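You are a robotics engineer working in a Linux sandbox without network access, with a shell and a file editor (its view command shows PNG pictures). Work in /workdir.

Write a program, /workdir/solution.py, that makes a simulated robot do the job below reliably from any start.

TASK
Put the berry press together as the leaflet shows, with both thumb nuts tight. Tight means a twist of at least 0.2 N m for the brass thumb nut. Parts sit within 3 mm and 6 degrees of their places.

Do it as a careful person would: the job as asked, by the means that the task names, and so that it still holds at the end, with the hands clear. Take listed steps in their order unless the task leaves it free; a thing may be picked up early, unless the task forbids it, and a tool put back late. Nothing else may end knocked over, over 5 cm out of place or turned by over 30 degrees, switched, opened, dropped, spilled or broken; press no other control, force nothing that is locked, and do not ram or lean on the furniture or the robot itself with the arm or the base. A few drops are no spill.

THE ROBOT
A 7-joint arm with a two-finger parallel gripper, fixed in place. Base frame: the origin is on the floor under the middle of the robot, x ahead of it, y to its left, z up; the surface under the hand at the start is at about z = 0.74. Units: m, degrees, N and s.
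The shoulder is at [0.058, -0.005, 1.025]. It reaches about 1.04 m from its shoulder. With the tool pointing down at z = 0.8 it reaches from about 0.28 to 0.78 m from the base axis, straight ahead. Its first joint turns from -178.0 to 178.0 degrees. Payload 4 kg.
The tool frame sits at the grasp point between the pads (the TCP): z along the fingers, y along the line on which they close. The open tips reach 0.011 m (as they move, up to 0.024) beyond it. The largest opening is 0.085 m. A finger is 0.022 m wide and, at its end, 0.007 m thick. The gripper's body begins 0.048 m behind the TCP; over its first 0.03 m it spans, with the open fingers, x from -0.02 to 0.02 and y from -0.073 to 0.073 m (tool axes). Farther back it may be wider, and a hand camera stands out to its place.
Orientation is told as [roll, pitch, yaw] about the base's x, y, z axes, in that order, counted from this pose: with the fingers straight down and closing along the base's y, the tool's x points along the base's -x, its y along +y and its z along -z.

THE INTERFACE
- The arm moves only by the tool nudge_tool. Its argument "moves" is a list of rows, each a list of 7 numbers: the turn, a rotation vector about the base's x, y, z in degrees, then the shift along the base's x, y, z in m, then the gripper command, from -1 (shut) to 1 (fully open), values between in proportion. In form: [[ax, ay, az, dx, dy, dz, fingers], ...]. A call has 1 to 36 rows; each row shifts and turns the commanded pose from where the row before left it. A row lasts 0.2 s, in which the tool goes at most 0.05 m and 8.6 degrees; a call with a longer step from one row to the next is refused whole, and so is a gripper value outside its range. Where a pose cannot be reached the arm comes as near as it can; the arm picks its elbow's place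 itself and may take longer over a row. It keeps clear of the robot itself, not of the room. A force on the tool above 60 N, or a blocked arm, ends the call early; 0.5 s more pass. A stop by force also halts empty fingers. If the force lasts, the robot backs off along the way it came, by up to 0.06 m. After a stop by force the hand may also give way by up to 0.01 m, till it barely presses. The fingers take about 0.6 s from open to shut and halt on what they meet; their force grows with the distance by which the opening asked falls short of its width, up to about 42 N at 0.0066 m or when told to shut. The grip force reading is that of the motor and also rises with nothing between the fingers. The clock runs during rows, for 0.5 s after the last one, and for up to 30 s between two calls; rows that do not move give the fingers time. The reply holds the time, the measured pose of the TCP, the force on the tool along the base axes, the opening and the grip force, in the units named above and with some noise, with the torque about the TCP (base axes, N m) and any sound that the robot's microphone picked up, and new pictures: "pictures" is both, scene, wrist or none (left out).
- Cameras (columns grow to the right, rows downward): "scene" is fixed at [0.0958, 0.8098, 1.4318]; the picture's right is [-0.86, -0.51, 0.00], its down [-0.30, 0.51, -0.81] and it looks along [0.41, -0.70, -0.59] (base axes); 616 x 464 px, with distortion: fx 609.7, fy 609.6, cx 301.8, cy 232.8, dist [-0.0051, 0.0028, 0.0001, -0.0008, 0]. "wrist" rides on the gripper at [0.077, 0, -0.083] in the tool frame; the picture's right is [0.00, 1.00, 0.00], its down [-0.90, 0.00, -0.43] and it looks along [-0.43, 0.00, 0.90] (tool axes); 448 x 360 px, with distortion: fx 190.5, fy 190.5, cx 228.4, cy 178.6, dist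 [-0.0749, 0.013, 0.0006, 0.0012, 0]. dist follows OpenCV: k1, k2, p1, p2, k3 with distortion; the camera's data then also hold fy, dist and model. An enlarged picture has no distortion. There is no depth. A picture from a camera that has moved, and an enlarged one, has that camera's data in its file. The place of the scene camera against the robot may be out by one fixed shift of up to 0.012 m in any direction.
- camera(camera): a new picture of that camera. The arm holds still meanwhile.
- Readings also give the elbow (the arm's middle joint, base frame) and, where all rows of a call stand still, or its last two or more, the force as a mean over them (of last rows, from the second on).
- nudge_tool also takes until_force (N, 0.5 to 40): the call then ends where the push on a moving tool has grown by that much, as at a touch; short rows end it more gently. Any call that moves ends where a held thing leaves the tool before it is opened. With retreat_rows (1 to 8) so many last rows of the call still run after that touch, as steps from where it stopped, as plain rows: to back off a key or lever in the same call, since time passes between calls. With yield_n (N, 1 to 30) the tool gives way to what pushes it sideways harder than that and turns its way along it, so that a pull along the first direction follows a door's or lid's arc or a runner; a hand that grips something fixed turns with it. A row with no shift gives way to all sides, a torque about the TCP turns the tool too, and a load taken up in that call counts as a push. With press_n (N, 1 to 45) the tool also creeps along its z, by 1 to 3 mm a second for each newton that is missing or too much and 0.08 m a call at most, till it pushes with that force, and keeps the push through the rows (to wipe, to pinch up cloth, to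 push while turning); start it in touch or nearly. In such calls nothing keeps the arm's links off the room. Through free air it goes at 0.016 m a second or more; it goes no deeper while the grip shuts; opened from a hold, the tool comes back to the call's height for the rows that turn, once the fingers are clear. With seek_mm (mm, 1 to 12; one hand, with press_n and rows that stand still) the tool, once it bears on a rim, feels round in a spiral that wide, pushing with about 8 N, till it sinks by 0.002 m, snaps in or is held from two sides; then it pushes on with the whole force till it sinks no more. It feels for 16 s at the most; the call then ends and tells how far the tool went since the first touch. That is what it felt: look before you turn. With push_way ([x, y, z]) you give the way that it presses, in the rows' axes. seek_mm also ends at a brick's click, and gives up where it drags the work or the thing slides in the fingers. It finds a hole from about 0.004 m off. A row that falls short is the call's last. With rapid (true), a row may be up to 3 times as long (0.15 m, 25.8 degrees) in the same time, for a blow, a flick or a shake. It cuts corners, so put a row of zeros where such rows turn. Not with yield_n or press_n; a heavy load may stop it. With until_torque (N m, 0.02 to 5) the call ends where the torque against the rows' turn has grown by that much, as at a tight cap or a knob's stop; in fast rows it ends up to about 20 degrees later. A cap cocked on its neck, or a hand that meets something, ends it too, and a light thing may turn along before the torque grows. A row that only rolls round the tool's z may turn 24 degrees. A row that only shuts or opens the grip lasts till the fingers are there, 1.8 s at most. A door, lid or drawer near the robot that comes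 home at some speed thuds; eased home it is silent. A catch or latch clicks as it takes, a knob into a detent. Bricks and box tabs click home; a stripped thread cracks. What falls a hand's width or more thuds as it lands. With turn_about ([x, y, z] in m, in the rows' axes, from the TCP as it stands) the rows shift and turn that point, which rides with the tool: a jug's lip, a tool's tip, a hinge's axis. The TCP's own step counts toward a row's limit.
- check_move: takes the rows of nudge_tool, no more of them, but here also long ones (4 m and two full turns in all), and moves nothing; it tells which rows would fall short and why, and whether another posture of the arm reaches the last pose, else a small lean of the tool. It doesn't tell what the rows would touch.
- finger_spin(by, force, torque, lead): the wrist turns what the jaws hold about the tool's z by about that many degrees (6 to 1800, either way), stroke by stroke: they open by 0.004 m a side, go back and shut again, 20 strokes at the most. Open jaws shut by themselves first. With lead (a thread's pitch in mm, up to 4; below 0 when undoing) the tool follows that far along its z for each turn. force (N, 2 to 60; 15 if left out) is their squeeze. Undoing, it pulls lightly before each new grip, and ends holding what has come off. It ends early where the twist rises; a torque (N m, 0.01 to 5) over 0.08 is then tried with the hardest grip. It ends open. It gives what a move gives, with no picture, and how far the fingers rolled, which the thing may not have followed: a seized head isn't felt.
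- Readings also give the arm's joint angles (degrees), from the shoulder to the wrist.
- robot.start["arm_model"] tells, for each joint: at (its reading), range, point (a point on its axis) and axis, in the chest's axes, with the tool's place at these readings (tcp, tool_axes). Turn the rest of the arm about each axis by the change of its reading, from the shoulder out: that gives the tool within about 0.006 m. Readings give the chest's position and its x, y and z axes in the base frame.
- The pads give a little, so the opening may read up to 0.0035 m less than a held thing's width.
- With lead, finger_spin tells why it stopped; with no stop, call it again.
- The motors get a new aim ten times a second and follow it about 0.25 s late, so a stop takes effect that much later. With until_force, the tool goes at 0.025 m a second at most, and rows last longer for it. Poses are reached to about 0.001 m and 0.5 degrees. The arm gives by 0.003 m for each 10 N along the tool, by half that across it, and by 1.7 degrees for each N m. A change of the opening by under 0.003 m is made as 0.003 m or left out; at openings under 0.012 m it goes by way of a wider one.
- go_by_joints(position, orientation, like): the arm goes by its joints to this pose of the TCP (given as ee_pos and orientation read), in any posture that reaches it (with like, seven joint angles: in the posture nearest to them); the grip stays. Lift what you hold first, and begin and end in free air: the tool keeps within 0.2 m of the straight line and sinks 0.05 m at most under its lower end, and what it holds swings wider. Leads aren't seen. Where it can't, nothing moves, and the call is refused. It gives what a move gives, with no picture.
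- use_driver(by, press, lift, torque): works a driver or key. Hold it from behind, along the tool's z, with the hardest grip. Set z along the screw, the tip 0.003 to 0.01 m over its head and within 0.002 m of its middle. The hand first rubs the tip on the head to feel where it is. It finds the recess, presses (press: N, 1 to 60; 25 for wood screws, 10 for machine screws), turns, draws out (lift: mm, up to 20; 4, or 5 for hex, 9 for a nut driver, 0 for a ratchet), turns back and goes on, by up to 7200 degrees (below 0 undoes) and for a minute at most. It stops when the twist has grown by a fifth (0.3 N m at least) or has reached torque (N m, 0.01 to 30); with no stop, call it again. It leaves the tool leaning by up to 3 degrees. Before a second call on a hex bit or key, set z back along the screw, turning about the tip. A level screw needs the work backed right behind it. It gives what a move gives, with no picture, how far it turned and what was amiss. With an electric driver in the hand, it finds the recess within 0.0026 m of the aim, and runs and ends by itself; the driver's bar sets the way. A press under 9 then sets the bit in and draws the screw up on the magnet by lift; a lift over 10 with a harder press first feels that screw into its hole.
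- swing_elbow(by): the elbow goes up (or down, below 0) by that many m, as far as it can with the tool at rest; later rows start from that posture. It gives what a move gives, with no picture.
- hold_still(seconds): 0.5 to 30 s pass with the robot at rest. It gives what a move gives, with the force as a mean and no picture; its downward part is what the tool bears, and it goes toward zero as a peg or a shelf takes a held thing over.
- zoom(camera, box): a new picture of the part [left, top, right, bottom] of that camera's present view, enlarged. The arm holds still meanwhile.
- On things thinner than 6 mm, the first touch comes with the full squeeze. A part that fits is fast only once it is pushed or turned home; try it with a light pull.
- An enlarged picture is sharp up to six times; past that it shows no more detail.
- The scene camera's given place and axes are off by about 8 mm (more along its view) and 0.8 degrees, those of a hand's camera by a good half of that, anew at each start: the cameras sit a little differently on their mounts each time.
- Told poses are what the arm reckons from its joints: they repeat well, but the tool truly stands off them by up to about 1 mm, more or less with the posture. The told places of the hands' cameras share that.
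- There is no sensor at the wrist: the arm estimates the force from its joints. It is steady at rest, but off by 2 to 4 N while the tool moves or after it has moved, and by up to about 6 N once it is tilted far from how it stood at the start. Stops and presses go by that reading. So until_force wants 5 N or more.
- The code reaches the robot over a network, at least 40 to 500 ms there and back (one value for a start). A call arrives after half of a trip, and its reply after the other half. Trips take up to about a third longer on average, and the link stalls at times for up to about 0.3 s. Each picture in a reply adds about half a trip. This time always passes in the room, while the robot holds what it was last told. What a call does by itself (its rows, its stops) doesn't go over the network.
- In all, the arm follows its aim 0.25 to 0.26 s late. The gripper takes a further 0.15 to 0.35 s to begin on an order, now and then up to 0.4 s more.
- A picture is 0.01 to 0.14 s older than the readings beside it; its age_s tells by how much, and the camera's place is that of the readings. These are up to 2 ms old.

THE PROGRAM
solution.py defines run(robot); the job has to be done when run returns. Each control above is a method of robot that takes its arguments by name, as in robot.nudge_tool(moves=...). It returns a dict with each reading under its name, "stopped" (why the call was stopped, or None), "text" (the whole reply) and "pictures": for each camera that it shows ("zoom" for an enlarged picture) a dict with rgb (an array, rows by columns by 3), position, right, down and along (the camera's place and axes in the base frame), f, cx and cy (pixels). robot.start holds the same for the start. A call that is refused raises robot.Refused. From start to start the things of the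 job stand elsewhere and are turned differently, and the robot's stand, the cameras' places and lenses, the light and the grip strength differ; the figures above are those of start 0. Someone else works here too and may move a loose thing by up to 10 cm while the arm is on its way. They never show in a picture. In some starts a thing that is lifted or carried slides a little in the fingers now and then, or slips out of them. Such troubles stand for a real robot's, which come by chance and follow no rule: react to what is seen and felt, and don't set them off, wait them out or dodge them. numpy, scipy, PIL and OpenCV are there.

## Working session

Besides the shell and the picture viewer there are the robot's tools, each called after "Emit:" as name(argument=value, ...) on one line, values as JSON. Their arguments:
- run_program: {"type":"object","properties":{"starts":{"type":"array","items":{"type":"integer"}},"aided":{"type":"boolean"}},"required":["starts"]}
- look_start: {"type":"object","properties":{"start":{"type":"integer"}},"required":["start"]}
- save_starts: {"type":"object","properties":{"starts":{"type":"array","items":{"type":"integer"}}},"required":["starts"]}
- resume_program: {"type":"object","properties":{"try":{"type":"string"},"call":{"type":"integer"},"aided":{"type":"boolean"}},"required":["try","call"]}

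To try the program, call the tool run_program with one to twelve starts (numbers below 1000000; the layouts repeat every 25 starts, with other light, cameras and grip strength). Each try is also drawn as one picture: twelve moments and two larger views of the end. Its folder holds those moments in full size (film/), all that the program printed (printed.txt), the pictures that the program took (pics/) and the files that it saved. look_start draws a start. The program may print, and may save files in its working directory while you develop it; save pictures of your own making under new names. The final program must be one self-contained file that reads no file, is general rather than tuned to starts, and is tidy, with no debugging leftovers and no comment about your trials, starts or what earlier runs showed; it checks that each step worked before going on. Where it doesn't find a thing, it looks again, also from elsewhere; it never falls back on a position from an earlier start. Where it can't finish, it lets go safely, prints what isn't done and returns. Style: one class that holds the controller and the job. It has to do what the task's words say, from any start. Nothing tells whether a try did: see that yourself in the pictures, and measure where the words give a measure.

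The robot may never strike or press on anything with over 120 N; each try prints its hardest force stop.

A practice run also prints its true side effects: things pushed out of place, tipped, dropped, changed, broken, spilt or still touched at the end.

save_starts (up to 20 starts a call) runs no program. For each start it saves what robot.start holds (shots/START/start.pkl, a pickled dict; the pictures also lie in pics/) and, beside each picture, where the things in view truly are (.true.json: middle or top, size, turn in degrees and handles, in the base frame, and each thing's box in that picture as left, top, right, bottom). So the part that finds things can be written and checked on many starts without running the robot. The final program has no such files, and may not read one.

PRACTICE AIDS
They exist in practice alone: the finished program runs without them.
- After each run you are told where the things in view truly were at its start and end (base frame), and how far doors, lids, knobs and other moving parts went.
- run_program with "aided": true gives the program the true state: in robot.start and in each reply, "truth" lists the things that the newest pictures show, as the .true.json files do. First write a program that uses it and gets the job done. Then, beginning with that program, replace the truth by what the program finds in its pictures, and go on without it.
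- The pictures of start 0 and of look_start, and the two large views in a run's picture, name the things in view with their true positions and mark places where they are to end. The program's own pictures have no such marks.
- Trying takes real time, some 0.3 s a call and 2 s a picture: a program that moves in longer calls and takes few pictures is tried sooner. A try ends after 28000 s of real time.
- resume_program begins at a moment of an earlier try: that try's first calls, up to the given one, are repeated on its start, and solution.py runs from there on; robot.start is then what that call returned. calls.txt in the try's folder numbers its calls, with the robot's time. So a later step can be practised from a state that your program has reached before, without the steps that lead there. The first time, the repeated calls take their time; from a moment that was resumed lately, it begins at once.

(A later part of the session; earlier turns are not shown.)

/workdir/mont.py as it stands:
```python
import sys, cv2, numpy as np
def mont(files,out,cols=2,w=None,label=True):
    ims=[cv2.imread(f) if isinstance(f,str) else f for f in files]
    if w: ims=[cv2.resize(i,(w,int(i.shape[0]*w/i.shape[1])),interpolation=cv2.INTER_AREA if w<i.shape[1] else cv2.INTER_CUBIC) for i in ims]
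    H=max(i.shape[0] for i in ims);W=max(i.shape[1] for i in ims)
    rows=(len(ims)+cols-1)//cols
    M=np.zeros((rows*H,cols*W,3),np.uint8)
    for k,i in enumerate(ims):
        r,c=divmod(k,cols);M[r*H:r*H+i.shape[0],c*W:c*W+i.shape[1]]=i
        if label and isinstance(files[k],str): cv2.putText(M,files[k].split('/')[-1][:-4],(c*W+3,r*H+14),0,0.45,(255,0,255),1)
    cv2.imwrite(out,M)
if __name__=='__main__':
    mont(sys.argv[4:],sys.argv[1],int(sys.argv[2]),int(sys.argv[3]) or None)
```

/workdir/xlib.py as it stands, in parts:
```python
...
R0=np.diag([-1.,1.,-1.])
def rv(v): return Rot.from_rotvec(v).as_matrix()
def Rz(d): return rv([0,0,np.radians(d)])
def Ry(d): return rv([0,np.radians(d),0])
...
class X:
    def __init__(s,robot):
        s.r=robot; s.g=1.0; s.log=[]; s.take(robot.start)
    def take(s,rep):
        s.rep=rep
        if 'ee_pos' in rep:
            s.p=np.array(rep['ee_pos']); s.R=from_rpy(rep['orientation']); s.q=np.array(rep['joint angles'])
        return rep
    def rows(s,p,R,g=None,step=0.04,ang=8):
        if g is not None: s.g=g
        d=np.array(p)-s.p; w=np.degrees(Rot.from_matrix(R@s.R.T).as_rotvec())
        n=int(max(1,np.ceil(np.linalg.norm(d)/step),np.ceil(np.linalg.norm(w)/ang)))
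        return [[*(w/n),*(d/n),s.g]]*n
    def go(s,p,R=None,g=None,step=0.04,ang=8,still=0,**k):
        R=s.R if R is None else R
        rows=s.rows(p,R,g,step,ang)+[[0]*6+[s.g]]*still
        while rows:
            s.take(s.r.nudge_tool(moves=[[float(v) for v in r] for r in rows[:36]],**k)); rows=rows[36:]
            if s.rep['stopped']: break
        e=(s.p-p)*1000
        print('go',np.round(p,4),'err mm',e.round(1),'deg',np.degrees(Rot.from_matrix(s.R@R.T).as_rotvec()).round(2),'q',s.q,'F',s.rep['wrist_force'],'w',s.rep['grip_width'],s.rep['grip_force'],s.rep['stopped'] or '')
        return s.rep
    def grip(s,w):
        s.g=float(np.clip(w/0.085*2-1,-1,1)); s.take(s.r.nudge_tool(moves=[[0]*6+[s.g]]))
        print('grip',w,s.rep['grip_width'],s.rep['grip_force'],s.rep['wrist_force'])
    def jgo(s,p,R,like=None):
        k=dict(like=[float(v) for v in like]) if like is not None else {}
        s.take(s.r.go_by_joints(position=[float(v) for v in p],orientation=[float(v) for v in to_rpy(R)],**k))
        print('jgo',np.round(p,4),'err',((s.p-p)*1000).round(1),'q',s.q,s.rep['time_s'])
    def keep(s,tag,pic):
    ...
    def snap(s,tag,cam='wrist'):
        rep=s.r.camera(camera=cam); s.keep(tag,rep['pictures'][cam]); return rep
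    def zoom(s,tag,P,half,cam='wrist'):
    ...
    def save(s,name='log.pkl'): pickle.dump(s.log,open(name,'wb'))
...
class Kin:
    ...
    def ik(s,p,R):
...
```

View /workdir/v/a.png

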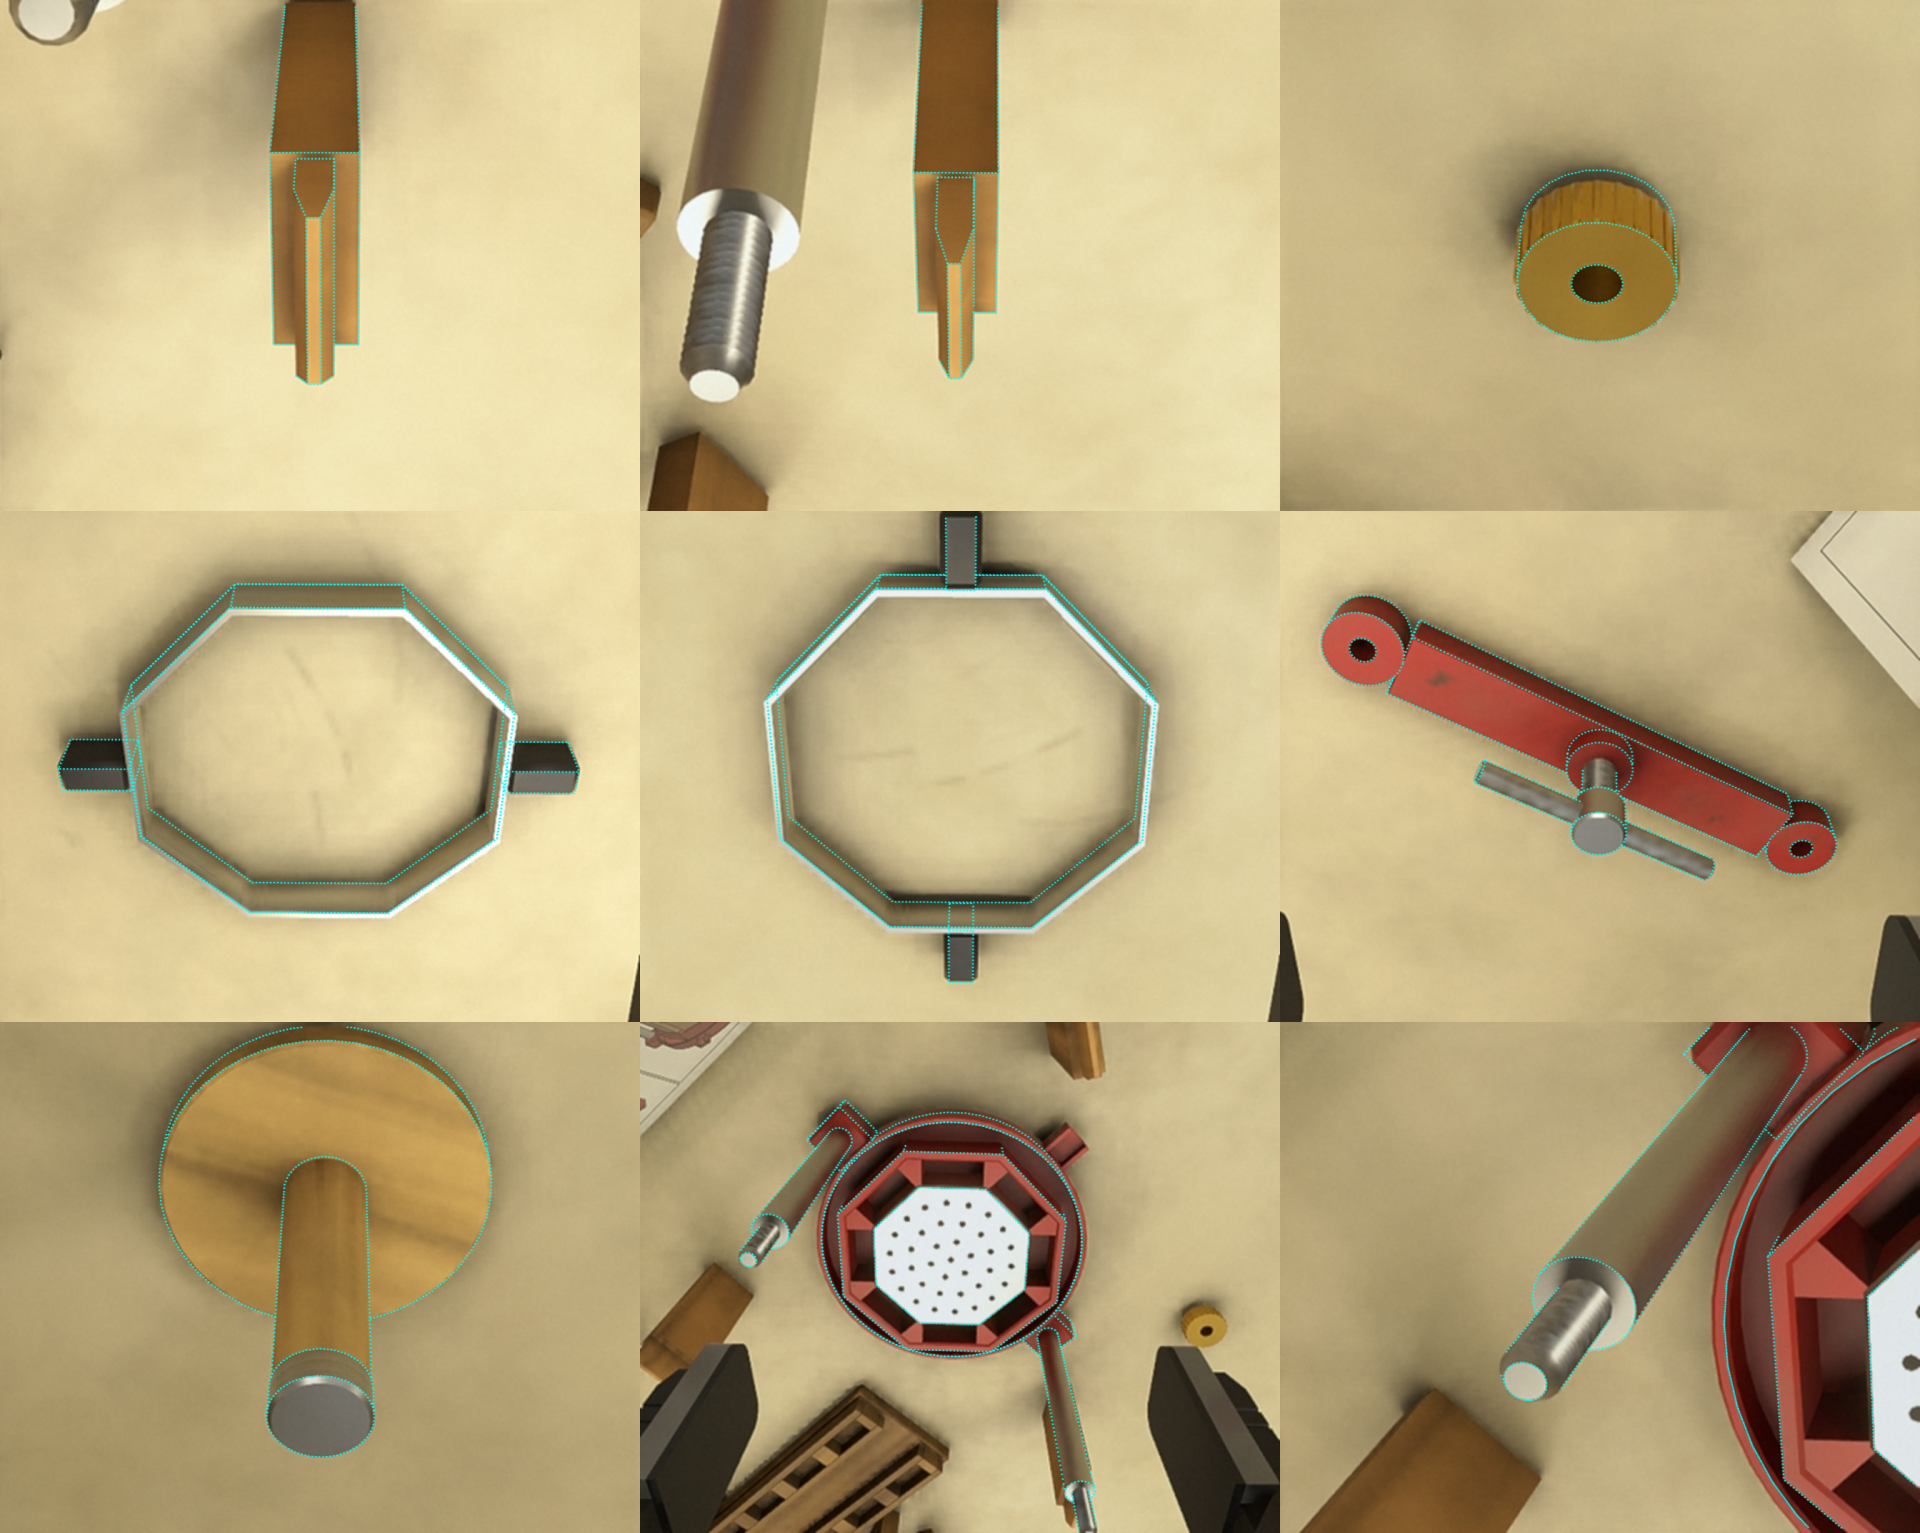

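```bash
cd /workdir; python3 - <<'EOF'
s=open('xlib.py').read()
s=s.replace("s.r=robot; s.g=1.0; s.log=[]; s.take(robot.start)","s.r=robot; s.g=1.0; s.log=[]; s.take(robot.start); s.cp=s.p.copy(); s.cR=s.R.copy()")
s=s.replace("d=np.array(p)-s.p; w=np.degrees(Rot.from_matrix(R@s.R.T).as_rotvec())","d=np.array(p)-s.cp; w=np.degrees(Rot.from_matrix(R@s.cR.T).as_rotvec()); s.cp=np.array(p,float); s.cR=R")
s=s.replace("R=s.R if R is None else R","R=s.cR if R is None else R")
s=s.replace("if s.rep['stopped']: break","if s.rep['stopped']: s.cp=s.p.copy(); s.cR=s.R.copy(); break")
s=s.replace("        print('jgo'","        s.cp=np.array(p,float); s.cR=R\n        print('jgo'")
open('xlib.py','w').write(s)
EOF
cat > e3.py <<'EOF'
def run(robot):
    x=X(robot); K=Kin(robot.start)
    def jg(p,R):
        q,ok=K.ik(np.array(p),R); assert ok,(p,q); x.jgo(np.array(p),R,q)
    sc=np.array(robot.start['pictures']['scene']['position'])
    S=np.array([0.42,0.33,1.12])
    def show(tag,off,half,yaws):
        x.snap(tag+'_w'); x.zoom(tag+'_wz',x.p+x.R@off,half)
        back=(x.cp.copy(),x.cR.copy())
        x.go([*x.cp[:2],1.12]); 
        d=sc-S; a=np.degrees(np.arctan2(d[1],d[0])); ax=np.array([d[1],-d[0],0]); ax/=np.linalg.norm(ax)
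        yaw0=np.degrees(np.arctan2(x.cR[1,1],x.cR[0,1]))-90
        for yaw,tilt in yaws:
            R=rv(ax*np.radians(tilt))@Rz(a+yaw)@R0
            jg(S-R@off,R); x.zoom(tag,S,half,'scene')
        jg([*back[0][:2],1.12],back[1]); x.go(*back)
    def pick(tag,P,yaw,w,off,half,yaws,tilt=0):
        P=np.array(P); R=Rz(yaw)@R0@Ry(tilt); jg([*P[:2],0.98],R); x.grip(w); x.go(P,step=0.02); x.grip(0.0); x.go(P+[0,0,0.03],step=0.01,still=3)
        show(tag,np.array(off),half,yaws)
        x.go(P-[0,0,0.005],until_force=6); print(x.rep['text'][:200]); x.grip(w); x.go([*P[:2],0.98]); x.go([*P[:2],1.0])
    pick('stave',[0.4847,0.1341,0.822],126.3,0.04,[0,0,0.07],0.03,((90,32),(0,32),(90,60)))
    pick('nut',[0.4687,0.0174,0.767],90,0.05,[0,0,0.02],0.03,((0,32),(0,70)))
    pick('hoop',[0.5186+0.072*np.cos(np.radians(184.2)),-0.2171+0.072*np.sin(np.radians(184.2)),0.768],184.2,0.04,[0.072,0,0.02],0.06,((90,32),(90,60)))
    x.save()
EOF
cat xlib.py e3.py > solution.py
```

```text
(no output)
```

Emit:
run_program(starts=[0], aided=true)

```text
start 0: the program ran to its end; ended at 116 s after 56 calls; force stops 0; side effects: none; picture: runs/005_start0/film.png
truly, at the start (base frame, m): press pan middle [0.634, 0.082, 0.824], turned -2.0 degrees; oak stave middle [0.641, 0.457, 0.79], turned 41.0 degrees; oak stave middle [0.484, 0.133, 0.79], turned 126.0 degrees; oak stave middle [0.714, 0.226, 0.79], turned -4.0 degrees; oak stave middle [0.485, 0.324, 0.79], turned 109.0 degrees; oak stave middle [0.528, 0.488, 0.79], turned -55.0 degrees; oak stave middle [0.44, 0.314, 0.79], turned -25.0 degrees; oak stave middle [0.585, 0.465, 0.79], turned -130.0 degrees; oak stave middle [0.684, -0.042, 0.79], turned 149.0 degrees; steel hoop middle [0.517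, -0.218, 0.748], turned -86.0 degrees; wooden plunger middle [0.77, 0.333, 0.791], turned -59.0 degrees; crossbar middle [0.76, -0.273, 0.769], turned 1.0 degrees; brass thumb nut middle [0.468, 0.016, 0.747], turned 0.0 degrees; brass thumb nut middle [0.661, -0.137, 0.747], turned 17.0 degrees; stave stand middle [0.55, 0.329, 0.752], turned -90.0 degrees; press leaflet middle [0.893, 0.022, 0.873], turned -95.0 degrees
truly, at the end (base frame, m): press pan middle [0.634, 0.082, 0.824], turned -2.0 degrees; oak stave middle [0.641, 0.457, 0.79], turned 41.0 degrees; oak stave middle [0.486, 0.131, 0.79], turned 127.0 degrees; oak stave middle [0.714, 0.226, 0.79], turned -4.0 degrees; oak stave middle [0.485, 0.324, 0.79], turned 109.0 degrees; oak stave middle [0.528, 0.488, 0.79], turned -55.0 degrees; oak stave middle [0.44, 0.314, 0.79], turned -25.0 degrees; oak stave middle [0.585, 0.465, 0.79], turned -130.0 degrees; oak stave middle [0.684, -0.042, 0.79], turned 149.0 degrees; steel hoop middle [0.517, -0.217, 0.748], turned -86.0 degrees; wooden plunger middle [0.77, 0.333, 0.791], turned -59.0 degrees; crossbar middle [0.76, -0.273, 0.769], turned 1.0 degrees; brass thumb nut middle [0.469, 0.016, 0.747], turned 0.0 degrees; brass thumb nut middle [0.661, -0.137, 0.747], turned 17.0 degrees
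, 0.0, 90.2]
wrist_force: [1.5, 0.4, 1.2]
torque: [-0.19, 0.19, 0.06]
grip_width: 0.0272
grip_force: 41.3
joint angles: [3.0, 38.6, 1.1, 
grip 0.05 0.0503 0.1 [1.8, 0.5, 0.9]
go [0.4687 0.0174 0.98  ] err mm [-0.4  0.   0.5] deg [ 0.  -0.1  0. ] q [  4.8  17.3   3.3  98.5  -1.1  64.3 -90.9] F [0.9, 0.8, 0.6] w 0.0503 0.1 
go [0.4687 0.0174 1.    ] err mm [-1.   0.   0.5] deg [ 0.  -0.1  0. ] q [  4.9  16.1   3.4  96.2  -1.   67.8 -91. ] F [0.9, -0.1, 0.4] w 0.0503 0.0 
jgo [ 0.4468 -0.2224  0.98  ] err [ 0.1 -0.3 -0.6] q [-30.2  22.2  -0.3  91.4   0.2  66.6  33.9] 88.8
grip 0.04 0.0405 0.0 [1.4, 0.7, 0.6]
go [ 0.4468 -0.2224  0.768 ] err mm [-0.3  0.3 -0.2] deg [-0.01  0.1  -0.2 ] q [-3.010e+01  4.110e+01 -1.000e-01  1.062e+02  2.000e-01  3.290e+01
  3.380e+01] F [2.0, 0.7, 0.7] w 0.0405 0.1 
grip 0.0 0.0119 41.7 [2.0, 0.3, 0.9]
go [ 0.4468 -0.2224  0.798 ] err mm [-0.3  0.1 -0.6] deg [ 0.08  0.31 -0.2 ] q [-3.010e+01  3.780e+01 -1.000e-01  1.051e+02  3.000e-01  3.740e+01
  3.370e+01] F [1.7, 0.4, -2.0] w 0.0119 41.6 
go [ 0.4468 -0.2224  1.12  ] err mm [0.3 0.3 0.6] deg [-0.1  -0.01 -0.2 ] q [-29.8  18.3   0.2  70.7   0.   91.   34. ] F [1.6, -1.0, -1.7] w 0.0119 41.6 
jgo [0.3663 0.2809 1.137 ] err [-0.5  0.6  0.1] q [ 18.8  15.4  -1.7  80.2 -30.4  92.5  14.7] 102.3
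jgo [0.37   0.2753 1.13  ] err [-0.1  0.2  0.1] q [  4.6  24.6  -2.8  88.5 -50.4  99.3  33.3] 104.3
jgo [ 0.4468 -0.2224  1.12  ] err [ 0.  -0.5  0.7] q [-29.9  18.2   0.6  70.8  -0.5  90.8  34.7] 107.8
go [ 0.4468 -0.2224  0.798 ] err mm [-0.2  0.5 -0.7] deg [ 0.11 -0.09  0.1 ] q [-29.8  37.6   0.5 105.5  -0.8  36.8  35.1] F [1.3, -0.4, -1.4] w 0.0119 41.3 
go [ 0.4468 -0.2224  0.763 ] err mm [-0.1  0.1  5.1] deg [ 0.11 -0.09  0.1 ] q [-29.9  41.    0.4 106.3  -0.8  32.6  35.2] F [0.3, 1.2, 1.3] w 0.0119 42.1 stopped in row 1: the force on the tool changed by as much as was asked; the commanded pose now lies on the row's line, as far along as the tool got
time_s: 112.5
ee_pos: [0.4467, -0.2223, 0.7681]
orientation: [-0.1, 0.1, -175.7]
wrist_force: [0.3, 1.2, 1.3]
torque: [-0.3, 0.17, -0.04]
grip_width: 0.0119
grip_force: 42.1
joint angles: [-29.9, 41.0
grip 0.04 0.0405 0.1 [0.4, 0.6, 1.2]
go [ 0.4468 -0.2224  0.98  ] err mm [-0.1  0.3  0.3] deg [ 0.01 -0.1  -0.1 ] q [-29.8  21.9   0.6  91.6  -0.4  66.4  34.7] F [1.8, -0.2, 0.4] w 0.0405 0.1 
go [ 0.4468 -0.2224  1.    ] err mm [-0.1 -0.   0. ] deg [-0.  -0.  -0.1] q [-29.7  21.    0.6  89.2  -0.4  69.8  34.7] F [1.3, 0.1, 0.7] w 0.0405 0.0
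```

```bash
cd /workdir; head -32 runs/005*/printed.txt | cut -c1-250; python3 - <<'EOF'
import pickle
from mont import mont
L=pickle.load(open('runs/005_start0/log.pkl','rb'))
mont([e['pic']['rgb'][...,::-1] for e in L if not e['tag'].endswith('_w')],'v/a.png',4,460)
EOF
```

```text
jgo [0.4847 0.1341 0.98  ] err [ 0.1 -0.4 -0.2] q [ 17.7  22.    0.8  91.6  -0.6  66.5 -70.3] 11.7
grip 0.04 0.0394 0.0 [0.5, 0.6, 0.6]
go [0.4847 0.1341 0.822 ] err mm [ 0.1 -0.3 -0.8] deg [0.16 0.12 0.2 ] q [ 17.9  34.9   1.1 104.5  -1.3  40.7 -69.6] F [2.2, 0.6, 1.4] w 0.0394 0.0 
grip 0.0 0.0139 41.7 [2.1, 0.5, 1.3]
go [0.4847 0.1341 0.852 ] err mm [ 0.1  0.2 -0.5] deg [0.16 0.12 0.2 ] q [ 18.1  31.9   1.3 102.8  -1.2  45.4 -69.6] F [1.3, -0.5, 0.2] w 0.0139 41.7 
go [0.4847 0.1341 1.12  ] err mm [-0.1  0.3  0. ] deg [0.16 0.12 0.2 ] q [ 18.9  18.1   2.5  70.9  -1.   91.  -70.1] F [2.3, 0.4, -0.4] w 0.0139 41.5 
jgo [0.4408 0.2993 1.1794] err [0.  0.  0.1] q [ 18.1  26.6  -1.6  56.  -31.3 104.    8.6] 25.9
jgo [0.4408 0.2993 1.1794] err [-0.3  0.  -0.2] q [ 19.9  26.5   1.8  56.2 -32.6 104.5 -80.6] 31.4
jgo [0.4539 0.2798 1.155 ] err [ 0.2  0.1 -0.4] q [  4.5  34.8  -2.6  66.7 -52.3 106.8  24.1] 37.6
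jgo [0.4847 0.1341 1.12  ] err [0.2 0.3 0.2] q [ 17.7  18.2   0.5  70.8  -0.2  91.1 -70.8] 44.1
go [0.4847 0.1341 0.852 ] err mm [ 0.4  0.1 -0.8] deg [0.08 0.06 0.2 ] q [ 17.9  31.9   0.8 102.8  -0.7  45.4 -70.2] F [1.0, 0.6, -0.5] w 0.0139 42.0 
go [0.4847 0.1341 0.817 ] err mm [-0.3 -0.1 11.1] deg [0.02 0.14 0.2 ] q [ 17.9  34.3   0.9 104.1  -0.8  41.7 -70. ] F [1.4, -0.2, 1.9] w 0.0139 41.9 stopped in row 1: the force on the tool changed by as much as was asked; the commanded pose now lies
time_s: 48.0
ee_pos: [0.4844, 0.134, 0.8281]
orientation: [0.1, -0.1, 126.5]
wrist_force: [1.4, -0.2, 1.9]
torque: [-0.05, 0.17, 0.06]
grip_width: 0.0139
grip_force: 41.9
joint angles: [17.9, 34.3, 0.
grip 0.04 0.0394 0.0 [1.5, -0.2, 1.5]
go [0.4847 0.1341 0.98  ] err mm [ 0.4 -0.5  0.6] deg [ 0.06 -0.08 -0.  ] q [ 18.4  21.9   1.7  91.5  -0.7  66.6 -70.1] F [0.7, -0.7, -0.1] w 0.0394 0.0 
go [0.4847 0.1341 1.    ] err mm [ 0.6 -0.2  0.2] deg [ 0.06 -0.08 -0.  ] q [ 18.5  21.    1.7  89.1  -0.7  70.  -70.1] F [1.2, -0.2, 0.2] w 0.0394 0.0 
jgo [0.4687 0.0174 0.98  ] err [ 0.  -0.5 -0.1] q [  2.5  17.3   0.5  98.5  -0.3  64.  -91.9] 53.5
grip 0.05 0.0496 0.1 [1.1, 1.4, 0.5]
go [0.4687 0.0174 0.767 ] err mm [-0.5 -0.2 -0.8] deg [ 0.1 -0.   0. ] q [  2.4  38.5   0.4 113.8  -0.8  27.7 -91.4] F [1.3, 0.1, 0.2] w 0.0496 0.0 
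grip 0.0 0.0272 41.6 [1.4, 0.1, 0.1]
go [0.4687 0.0174 0.797 ] err mm [-0.4  0.  -0.7] deg [ 0.1 -0.1 -0. ] q [  2.6  34.6   0.7 112.9  -1.   32.4 -91.2] F [0.5, 0.0, 0.8] w 0.0272 41.5 
go [0.4687 0.0174 1.12  ] err mm [0.  0.1 0. ] deg [ 0.1 -0.1 -0. ] q [  4.5  12.9   3.1  78.1  -0.8  89.  -91.5] F [1.3, -0.5, 0.9] w 0.0272 41.7 
jgo [0.4259 0.3212 1.137 ] err [-0.6  0.1 -0.4] q [ 21.8  25.   -0.3  66.2 -31.2  95.  -79.2] 66.6
jgo [0.4305 0.3144 1.1268] err [-0.6 -0.2 -0.2] q [  6.7  36.9  -1.8  77.4 -59.3 103.3 -57.9] 69.0
jgo [0.4687 0.0174 1.12  ] err [-0.1  0.1  0.1] q [  4.1  13.    2.4  78.   -0.5  89.1 -91.6] 73.0
```

View /workdir/v/a.png

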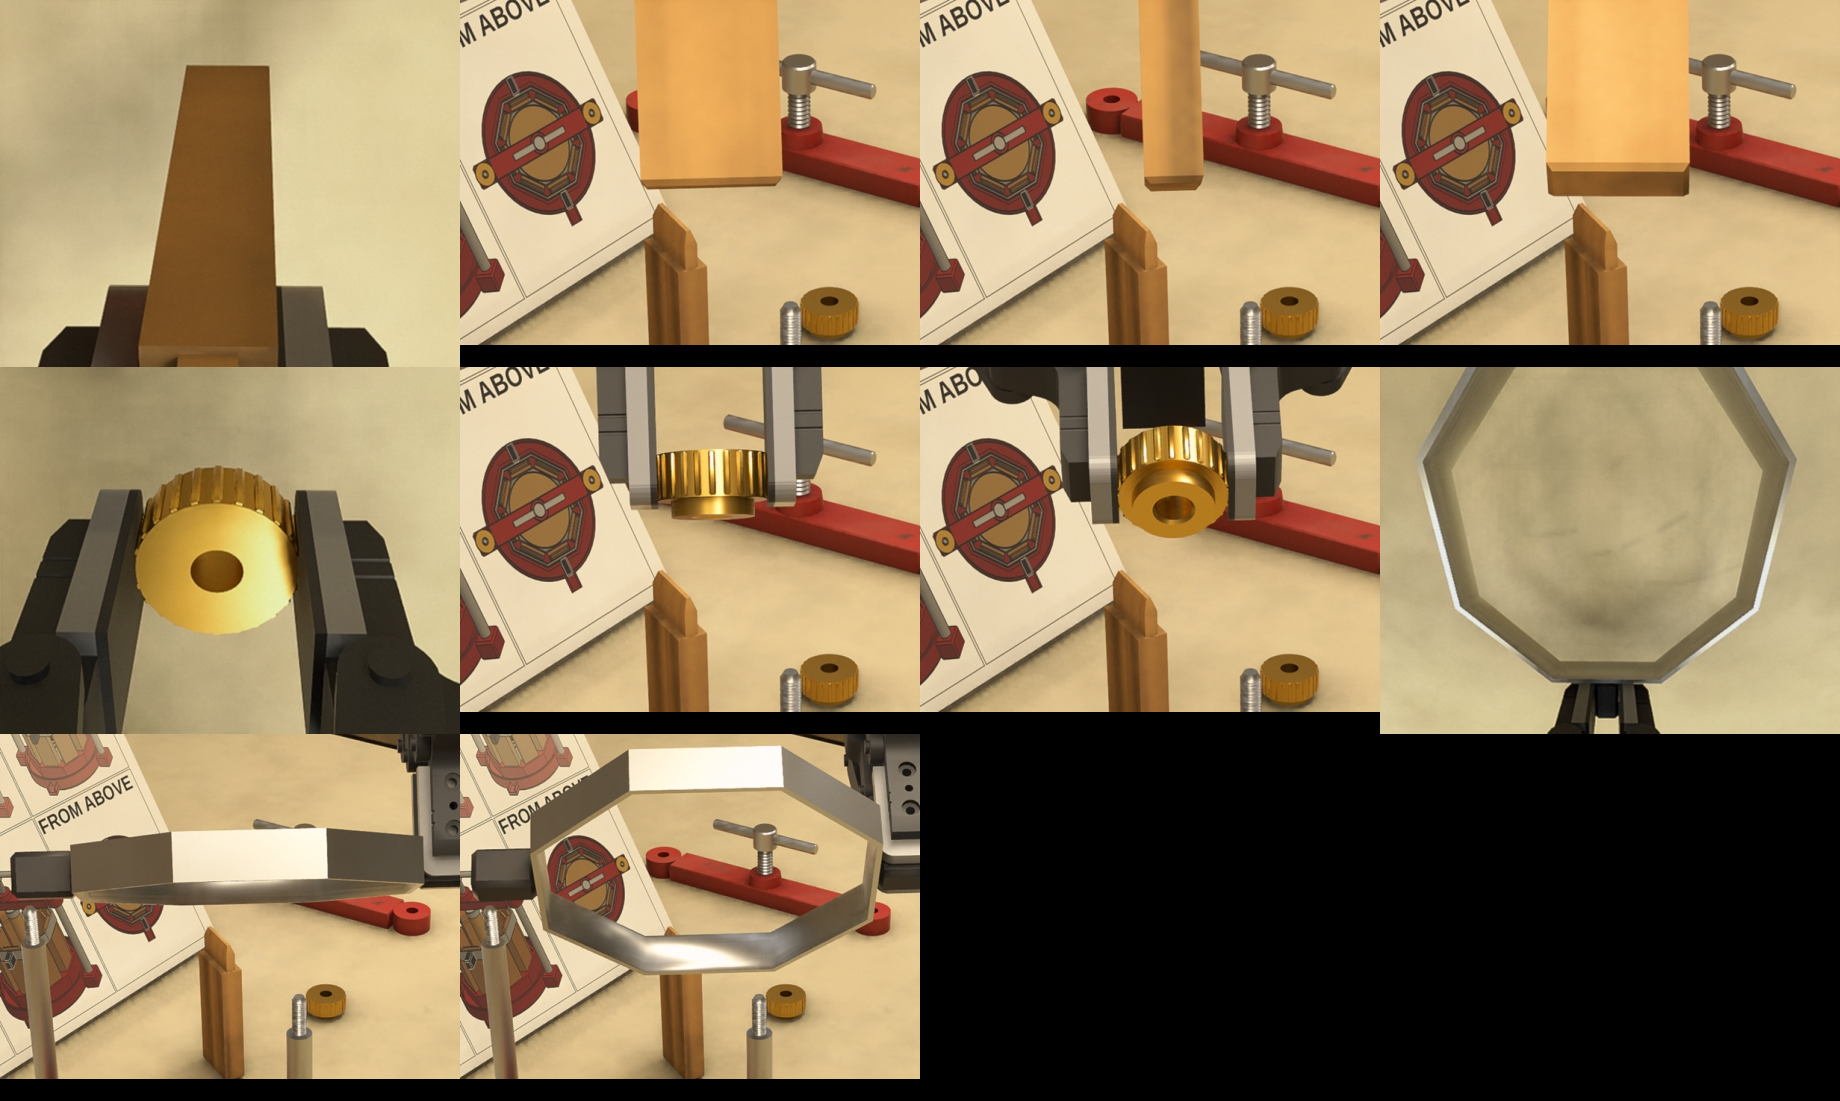

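```bash
cd /workdir
cat > e4.py <<'EOF'
def run(robot):
    x=X(robot); K=Kin(robot.start)
    def jg(p,R):
        q,ok=K.ik(np.array(p),R); assert ok,(p,q); x.jgo(np.array(p),R,q)
    C=np.array([0.6347,0.0922,0.74]); A=-1.21
    def pan(r,a,z): return C+Rz(A+a)@[r,0,z]
    def pick(P,R,w):
        P=np.array(P); jg([P[0]-(0.03 if P[0]>0.7 else 0),P[1],0.97],R); x.grip(w); x.go(P+[0,0,0.08]); x.go(P,step=0.02,still=2); x.grip(0.0); x.go(P+[0,0,0.03],step=0.01,still=3); x.go(P+[0,0,0.08]); x.go([P[0]-(0.03 if P[0]>0.7 else 0),P[1],1.0])
    pick([0.4847,0.1341,0.826],Rz(126.3)@R0,0.04)
    R=Rz(A+180)@R0; jg(pan(0.053,90,0.26),R); x.go(pan(0.053,90,0.086+0.045),still=2); x.zoom('hover',pan(0.053,90,0.04),0.03)
    x.go(pan(0.053,90,0.086),until_force=14); print(x.rep['text'][:400]); x.take(robot.hold_still(seconds=0.5)); print(x.rep['wrist_force'])
    x.grip(0.026); x.go([*x.cp[:2],1.0]); x.zoom('in',pan(0.053,90,0.06),0.06); x.zoom('in',pan(0.0,90,0.08),0.1,'scene')
    G=R0@Ry(15)
    Rb=Rz(1.45+180)@G; print(Rb[:,2]); off=-Rb[:,2]*0.022+[0,0,0.006]
    pick(np.array([0.7607,-0.2721,0.74])+off,Rb,0.045)
    R=Rz(A+180)@G; jg(pan(0,0,0.22)+off,R); x.go(pan(0,0,0.175)+off,still=2); x.snap('bar'); x.zoom('bar',pan(0.0,90,0.15),0.1,'scene')
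    x.go(pan(0,0,0.135)+off,until_force=14); print(x.rep['text'][:400],x.p-off-C); x.grip(0.045); x.go([*x.cp[:2],1.02]); x.zoom('bar',pan(0.0,90,0.15),0.1,'scene')
    pick([0.4687,0.0174,0.768],Rz(90)@R0,0.05)
    R=Rz(A+180)@R0; jg(pan(0.092,180,0.24),R); x.go(pan(0.092,180,0.175+0.028),still=2); x.zoom('nut',pan(0.092,180,0.17),0.03); x.zoom('nut',pan(0.092,180,0.17),0.03,'scene')
    x.go(pan(0.092,180,0.155+0.028),until_force=10); print(x.rep['text'][:400]);x.zoom('nut',pan(0.092,180,0.17),0.03,'scene')
    for i in range(4):
        x.take(robot.finger_spin(by=720,force=15,torque=0.35,lead=1.25)); print(x.rep['text']); x.zoom('nut',pan(0.092,180,0.17),0.03,'scene')
    x.cp=x.p.copy(); x.cR=x.R.copy(); x.g=0.0; x.go([*x.cp[:2],1.02])
    x.save()
EOF
cat xlib.py e4.py > solution.py
```

```text
(no output)
```

Emit:
run_program(starts=[0], aided=true)

```text
start 0: the program ran to its end; ended at 87 s after 56 calls; force stops 0; side effects: none; picture: runs/006_start0/film.png
truly, at the start (base frame, m): press pan middle [0.634, 0.082, 0.824], turned -2.0 degrees; oak stave middle [0.641, 0.457, 0.79], turned 41.0 degrees; oak stave middle [0.484, 0.133, 0.79], turned 126.0 degrees; oak stave middle [0.714, 0.226, 0.79], turned -4.0 degrees; oak stave middle [0.485, 0.324, 0.79], turned 109.0 degrees; oak stave middle [0.528, 0.488, 0.79], turned -55.0 degrees; oak stave middle [0.44, 0.314, 0.79], turned -25.0 degrees; oak stave middle [0.585, 0.465, 0.79], turned -130.0 degrees; oak stave middle [0.684, -0.042, 0.79], turned 149.0 degrees; steel hoop middle [0.517, -0.218, 0.748], turned -86.0 degrees; wooden plunger middle [0.77, 0.333, 0.791], turned -59.0 degrees; crossbar middle [0.76, -0.273, 0.769], turned 1.0 degrees; brass thumb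 nut middle [0.468, 0.016, 0.747], turned 0.0 degrees; brass thumb nut middle [0.661, -0.137, 0.747], turned 17.0 degrees; stave stand middle [0.55, 0.329, 0.752], turned -90.0 degrees; press leaflet middle [0.893, 0.022, 0.873], turned -95.0 degrees
truly, at the end (base frame, m): press pan middle [0.634, 0.082, 0.824], turned -2.0 degrees; oak stave middle [0.641, 0.457, 0.79], turned 41.0 degrees; oak stave middle [0.635, 0.144, 0.804], turned 178.0 degrees; oak stave middle [0.714, 0.226, 0.79], turned -4.0 degrees; oak stave middle [0.485, 0.324, 0.79], turned 109.0 degrees; oak stave middle [0.528, 0.488, 0.79], turned -55.0 degrees; oak stave middle [0.44, 0.314, 0.79], turned -25.0 degrees; oak stave middle [0.585, 0.465, 0.79], turned -130.0 degrees; oak stave middle [0.684, -0.042, 0.79], turned 149.0 degrees; steel hoop middle [0.517, -0.218, 0.748], turned -86.0 degrees; wooden plunger middle [0.77, 0.333, 0.791], turned -59.0 degrees; crossbar middle [0.635, 0.092, 0.915], turned -2.0 degrees; brass thumb nut middle [0.53, -0.115, 0.747], turned -9.0 degrees; brass thumb nut middle [0.661, -0.137, 0.747], turned 17.0 degrees; stave stand middle [0.55, 0.329, 0.752], turned -90.0 degrees; press leaflet middle [0.893, 0.022, 0.873], turned -95.0 degrees
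469e+01] q [  4.   21.7   0.4 100.1   0.   58.3 -79.5] F [1.7, -0.9, 0.8] w 0.0 32.5 
time_s: 76.5
ee_pos: [0.4815, 0.0285, 0.9405]
orientation: [0.1, 0.1, 104.1]
wrist_force: [1.7, -0.9, 0.8]
torque: [0.17, 0.2, 0.05]
grip_width: 0.0
grip_force: 32.5
joint angles: [4.0, 21.7, 0.4, 100.1, 0.0, 58.3, -79.5]
elbow: [0.216, 0.006, 1.416]
joints allow a turn about the tool's z of: [160.0, -320.0]
chest position: [0.0001, 0.0001, 1.0248]
chest axes: [[1.0, 0.0, 0.0], [0.0, 1.0, 0.0], [0
time_s: 78.8
ee_pos: [0.4817, 0.0285, 0.9408]
orientation: [0.1, 0.1, 104.1]
wrist_force: [1.7, -0.9, 0.8]
mean force: [1.7, -0.92, 0.85]
torque: [0.16, 0.21, 0.05]
grip_width: 0.0
grip_force: 32.3
joint angles: [4.0, 21.7, 0.4, 100.0, 0.0, 58.3, -79.5]
elbow: [0.215, 0.0062, 1.416]
chest position: [0.0001, 0.0001, 1.0248]
chest axes: [[1.0, 0.0, 0.0], [0.0, 1.0, 0.0], [0.0, 0.0, 1.0]]
fingers rolled: 0.0
strokes: 0
stopped: the jaws are shut, and hold nothing
time_s: 81.0
ee_pos: [0.4817, 0.0285, 0.9409]
orientation: [0.1, 0.1, 104.1]
wrist_force: [1.7, -0.9, 0.9]
mean force: [1.7, -0.89, 0.84]
torque: [0.16, 0.21, 0.06]
grip_width: 0.0
grip_force: 32.6
joint angles: [4.0, 21.7, 0.4, 100.0, 0.0, 58.3, -79.5]
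elbow: [0.215, 0.0062, 1.416]
chest position: [0.0001, 0.0001, 1.0248]
chest axes: [[1.0, 0.0, 0.0], [0.0, 1.0, 0.0], [0.0, 0.0, 1.0]]
fingers rolled: 0.0
strokes: 0
stopped: the jaws are shut, and hold nothing
time_s: 83.3
ee_pos: [0.4817, 0.0285, 0.9409]
orientation: [0.1, 0.1, 104.1]
wrist_force: [1.7, -0.9, 0.8]
mean force: [1.7, -0.88, 0.84]
torque: [0.16, 0.21, 0.05]
grip_width: 0.0
grip_force: 32.5
joint angles: [4.0, 21.7, 0.4, 100.0, 0.0, 58.3, -79.6]
elbow: [0.215, 0.0062, 1.416]
chest position: [0.0001, 0.0001, 1.0248]
chest axes: [[1.0, 0.0, 0.0], [0.0, 1.0, 0.0], [0.0, 0.0, 1.0]]
fingers rolled: 0.0
strokes: 0
stopped: the jaws are shut, and hold nothing
time_s: 85.6
ee_pos: [0.4817, 0.0285, 0.9409]
orientation: [0.1, 0.1, 104.1]
wrist_force: [1.7, -0.9, 0.9]
mean force: [1.72, -0.87, 0.84]
torque: [0.15, 0.21, 0.05]
grip_width: 0.0
grip_force: 32.0
joint angles: [4.0, 21.7, 0.4, 100.0, 0.0, 58.3, -79.5]
elbow: [0.215, 0.0062, 1.416]
chest position: [0.0001, 0.0001, 1.0248]
chest axes: [[1.0, 0.0, 0.0], [0.0, 1.0, 0.0], [0.0, 0.0, 1.0]]
fingers rolled: 0.0
strokes: 0
stopped: the jaws are shut, and hold nothing
go [0.4817 0.0285 1.02  ] err mm [ 0.2 -0.3  1.1] deg [-0.22  0.05  0.4 ] q [  4.4  17.2   0.7  90.6   0.1  72.3 -79.3] F [1.2, 0.8, 0.4] w 0.0425 0.0
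```

```bash
cd /workdir; cat runs/006*/printed.txt | grep -vE "^(elbow|chest|joint angles|joints allow|grip_force)" | cut -c1-330 | sed 's/deg.*F \[/F [/' | sed -n '9,200p' | head -75; python3 - <<'EOF'
import pickle
from mont import mont
L=pickle.load(open('runs/006_start0/log.pkl','rb'))
mont([e['pic']['rgb'][...,::-1] for e in L if not e['tag'].endswith('_w')],'v/a.png',5,380)
EOF
```

```text
jgo [0.6358 0.1452 1.    ] err [ 0.5 -0.1  0.1] q [ 14.   41.9   0.   53.4  -0.1  84.7 -15.2] 25.0
go [0.6358 0.1452 0.871 ] err mm [ 0.1 -0.4  0. ] F [1.0, 0.2, 0.3] w 0.0139 42.4 
go [0.6358 0.1452 0.826 ] err mm [ 0.1 -0.6 39.2] F [-0.4, -0.9, 0.8] w 0.0139 42.0 stopped in row 1: the force on the tool changed by as much as was asked; the commanded pose now lies on the row's line, as far along as the tool got
time_s: 28.4
ee_pos: [0.6359, 0.1446, 0.8652]
orientation: [-0.1, -0.1, 178.7]
wrist_force: [-0.4, -0.9, 0.8]
torque: [-0.18, 0.07, -0.18]
grip_width: 0.0139
[0.5, -0.7, 1.3]
grip 0.026 0.0255 0.0 [0.4, -0.6, 1.2]
go [0.6359 0.1446 1.    ] err mm [-0.2  0.2  0.3] F [2.0, 1.0, -0.1] w 0.0255 0.1 
[ 0.25873617  0.00654931 -0.96592583]
jgo [ 0.725  -0.2722  0.97  ] err [-0.4 -0.7 -0.6] q [-25.5  52.3  -0.6  40.2  -6.4  74.4  27.6] 35.4
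grip 0.045 0.0449 0.1 [0.2, -1.2, 0.1]
go [ 0.755  -0.2722  0.8473] err mm [ 0.5 -0.2  1.2] F [1.2, 0.6, 0.9] w 0.0449 0.0 
go [ 0.755  -0.2722  0.7673] err mm [ 0.1  0.  -0.3] F [0.6, -0.7, -0.2] w 0.0449 0.0 
grip 0.0 0.0258 41.7 [0.6, -0.5, 0.1]
go [ 0.755  -0.2722  0.7973] err mm [ 0.1  0.2 -0.3] F [0.8, -1.2, -2.4] w 0.0258 41.5 
go [ 0.755  -0.2722  0.8473] err mm [-0.  -0.1 -0.2] F [1.7, -0.4, -3.7] w 0.0258 41.5 
go [ 0.725  -0.2722  1.    ] err mm [-0.4 -0.4 -0.8] F [0.8, -0.1, -3.8] w 0.0258 41.8 
jgo [0.629  0.0921 0.9873] err [ 0.2  0.3 -0.1] q [ 11.4  28.9   0.8  81.    3.5  55.7 -13.7] 49.1
go [0.629  0.0921 0.9423] err mm [-0.   0.2  0. ] F [0.9, -1.2, -2.5] w 0.0258 42.0 
go [0.629  0.0921 0.9023] err mm [ 0.2  0.  11.1] F [0.5, 0.3, -2.9] w 0.0258 41.4 stopped in row 1: the force on the tool changed by as much as was asked; the commanded pose now lies on the row's line, as far along as the tool got
time_s: 53.3
ee_pos: [0.6292, 0.0921, 0.9134]
orientation: [0.0, 15.0, 178.6]
wrist_force: [0.5, 0.3, -2.9]
torque: [-0.21, 0.2, -0.13]
grip_width: 0.0258
grip 0.045 0.0456 0.1 [0.7, 0.6, -0.6]
go [0.6292 0.0921 1.02  ] err mm [-0.5  0.1  0.4] F [1.0, -0.9, -0.6] w 0.0456 0.0 
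jgo [0.4687 0.0174 0.97  ] err [-0.3  0.2  0.1] q [  3.7  17.8   1.9  99.9  -0.7  62.1 -91.5] 60.8
grip 0.05 0.0503 0.1 [1.0, -0.3, 1.0]
go [0.4687 0.0174 0.848 ] err mm [-0.4  0.  -0.6] F [0.9, 0.7, 1.1] w 0.0503 0.0 
go [0.4687 0.0174 0.768 ] err mm [-0.2 -0.2 -0.1] F [1.5, 0.4, 0.5] w 0.0503 0.1 
grip 0.0 0.0272 41.6 [1.4, 0.2, 0.5]
go [0.4687 0.0174 0.798 ] err mm [0.4 0.1 0.3] F [0.9, -0.4, 0.1] w 0.0272 41.9 
go [0.4687 0.0174 0.848 ] err mm [0.4 0.4 0.4] F [0.4, 0.4, -0.9] w 0.0272 41.9 
go [0.4687 0.0174 1.    ] err mm [-0.3 -0.2  0.7] F [1.7, 0.9, -0.1] w 0.0272 41.8 
jgo [0.5427 0.0941 0.98  ] err [-60.8 -65.3  18.2] q [  3.9  18.2   0.1  93.6   0.1  68.2 -79.7] 73.6
go [0.5427 0.0941 0.943 ] err mm [-61.7 -65.9  18. ] F [1.0, 0.2, 1.1] w 0.0 33.1 
go [0.5427 0.0941 0.923 ] err mm [-61.2 -65.6  17.5] F [1.7, -0.9, 0.8] w 0.0 32.5 
time_s: 76.5
ee_pos: [0.4815, 0.0285, 0.9405]
orientation: [0.1, 0.1, 104.1]
wrist_force: [1.7, -0.9, 0.8]
torque: [0.17, 0.2, 0.05]
grip_width: 0.0
time_s: 78.8
ee_pos: [0.4817, 0.0285, 0.9408]
orientation: [0.1, 0.1, 104.1]
wrist_force: [1.7, -0.9, 0.8]
mean force: [1.7, -0.92, 0.85]
torque: [0.16, 0.21, 0.05]
grip_width: 0.0
fingers rolled: 0.0
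strokes: 0
stopped: the jaws are shut, and hold nothing
time_s: 81.0
ee_pos: [0.4817, 0.0285, 0.9409]
orientation: [0.1, 0.1, 104.1]
wrist_force: [1.7, -0.9, 0.9]
mean force: [1.7, -0.89, 0.84]
torque: [0.16, 0.21, 0.06]
grip_width: 0.0
fingers rolled: 0.0
strokes: 0
stopped: the jaws are shut, and hold nothing
time_s: 83.3
ee_pos: [0.4817, 0.0285, 0.9409]
orientation: [0.1, 0.1, 104.1]
wrist_force: [1.7, -0.9, 0.8]
mean force: [1.7, -0.88, 0.84]
torque: [0.16, 0.21, 0.05]
```

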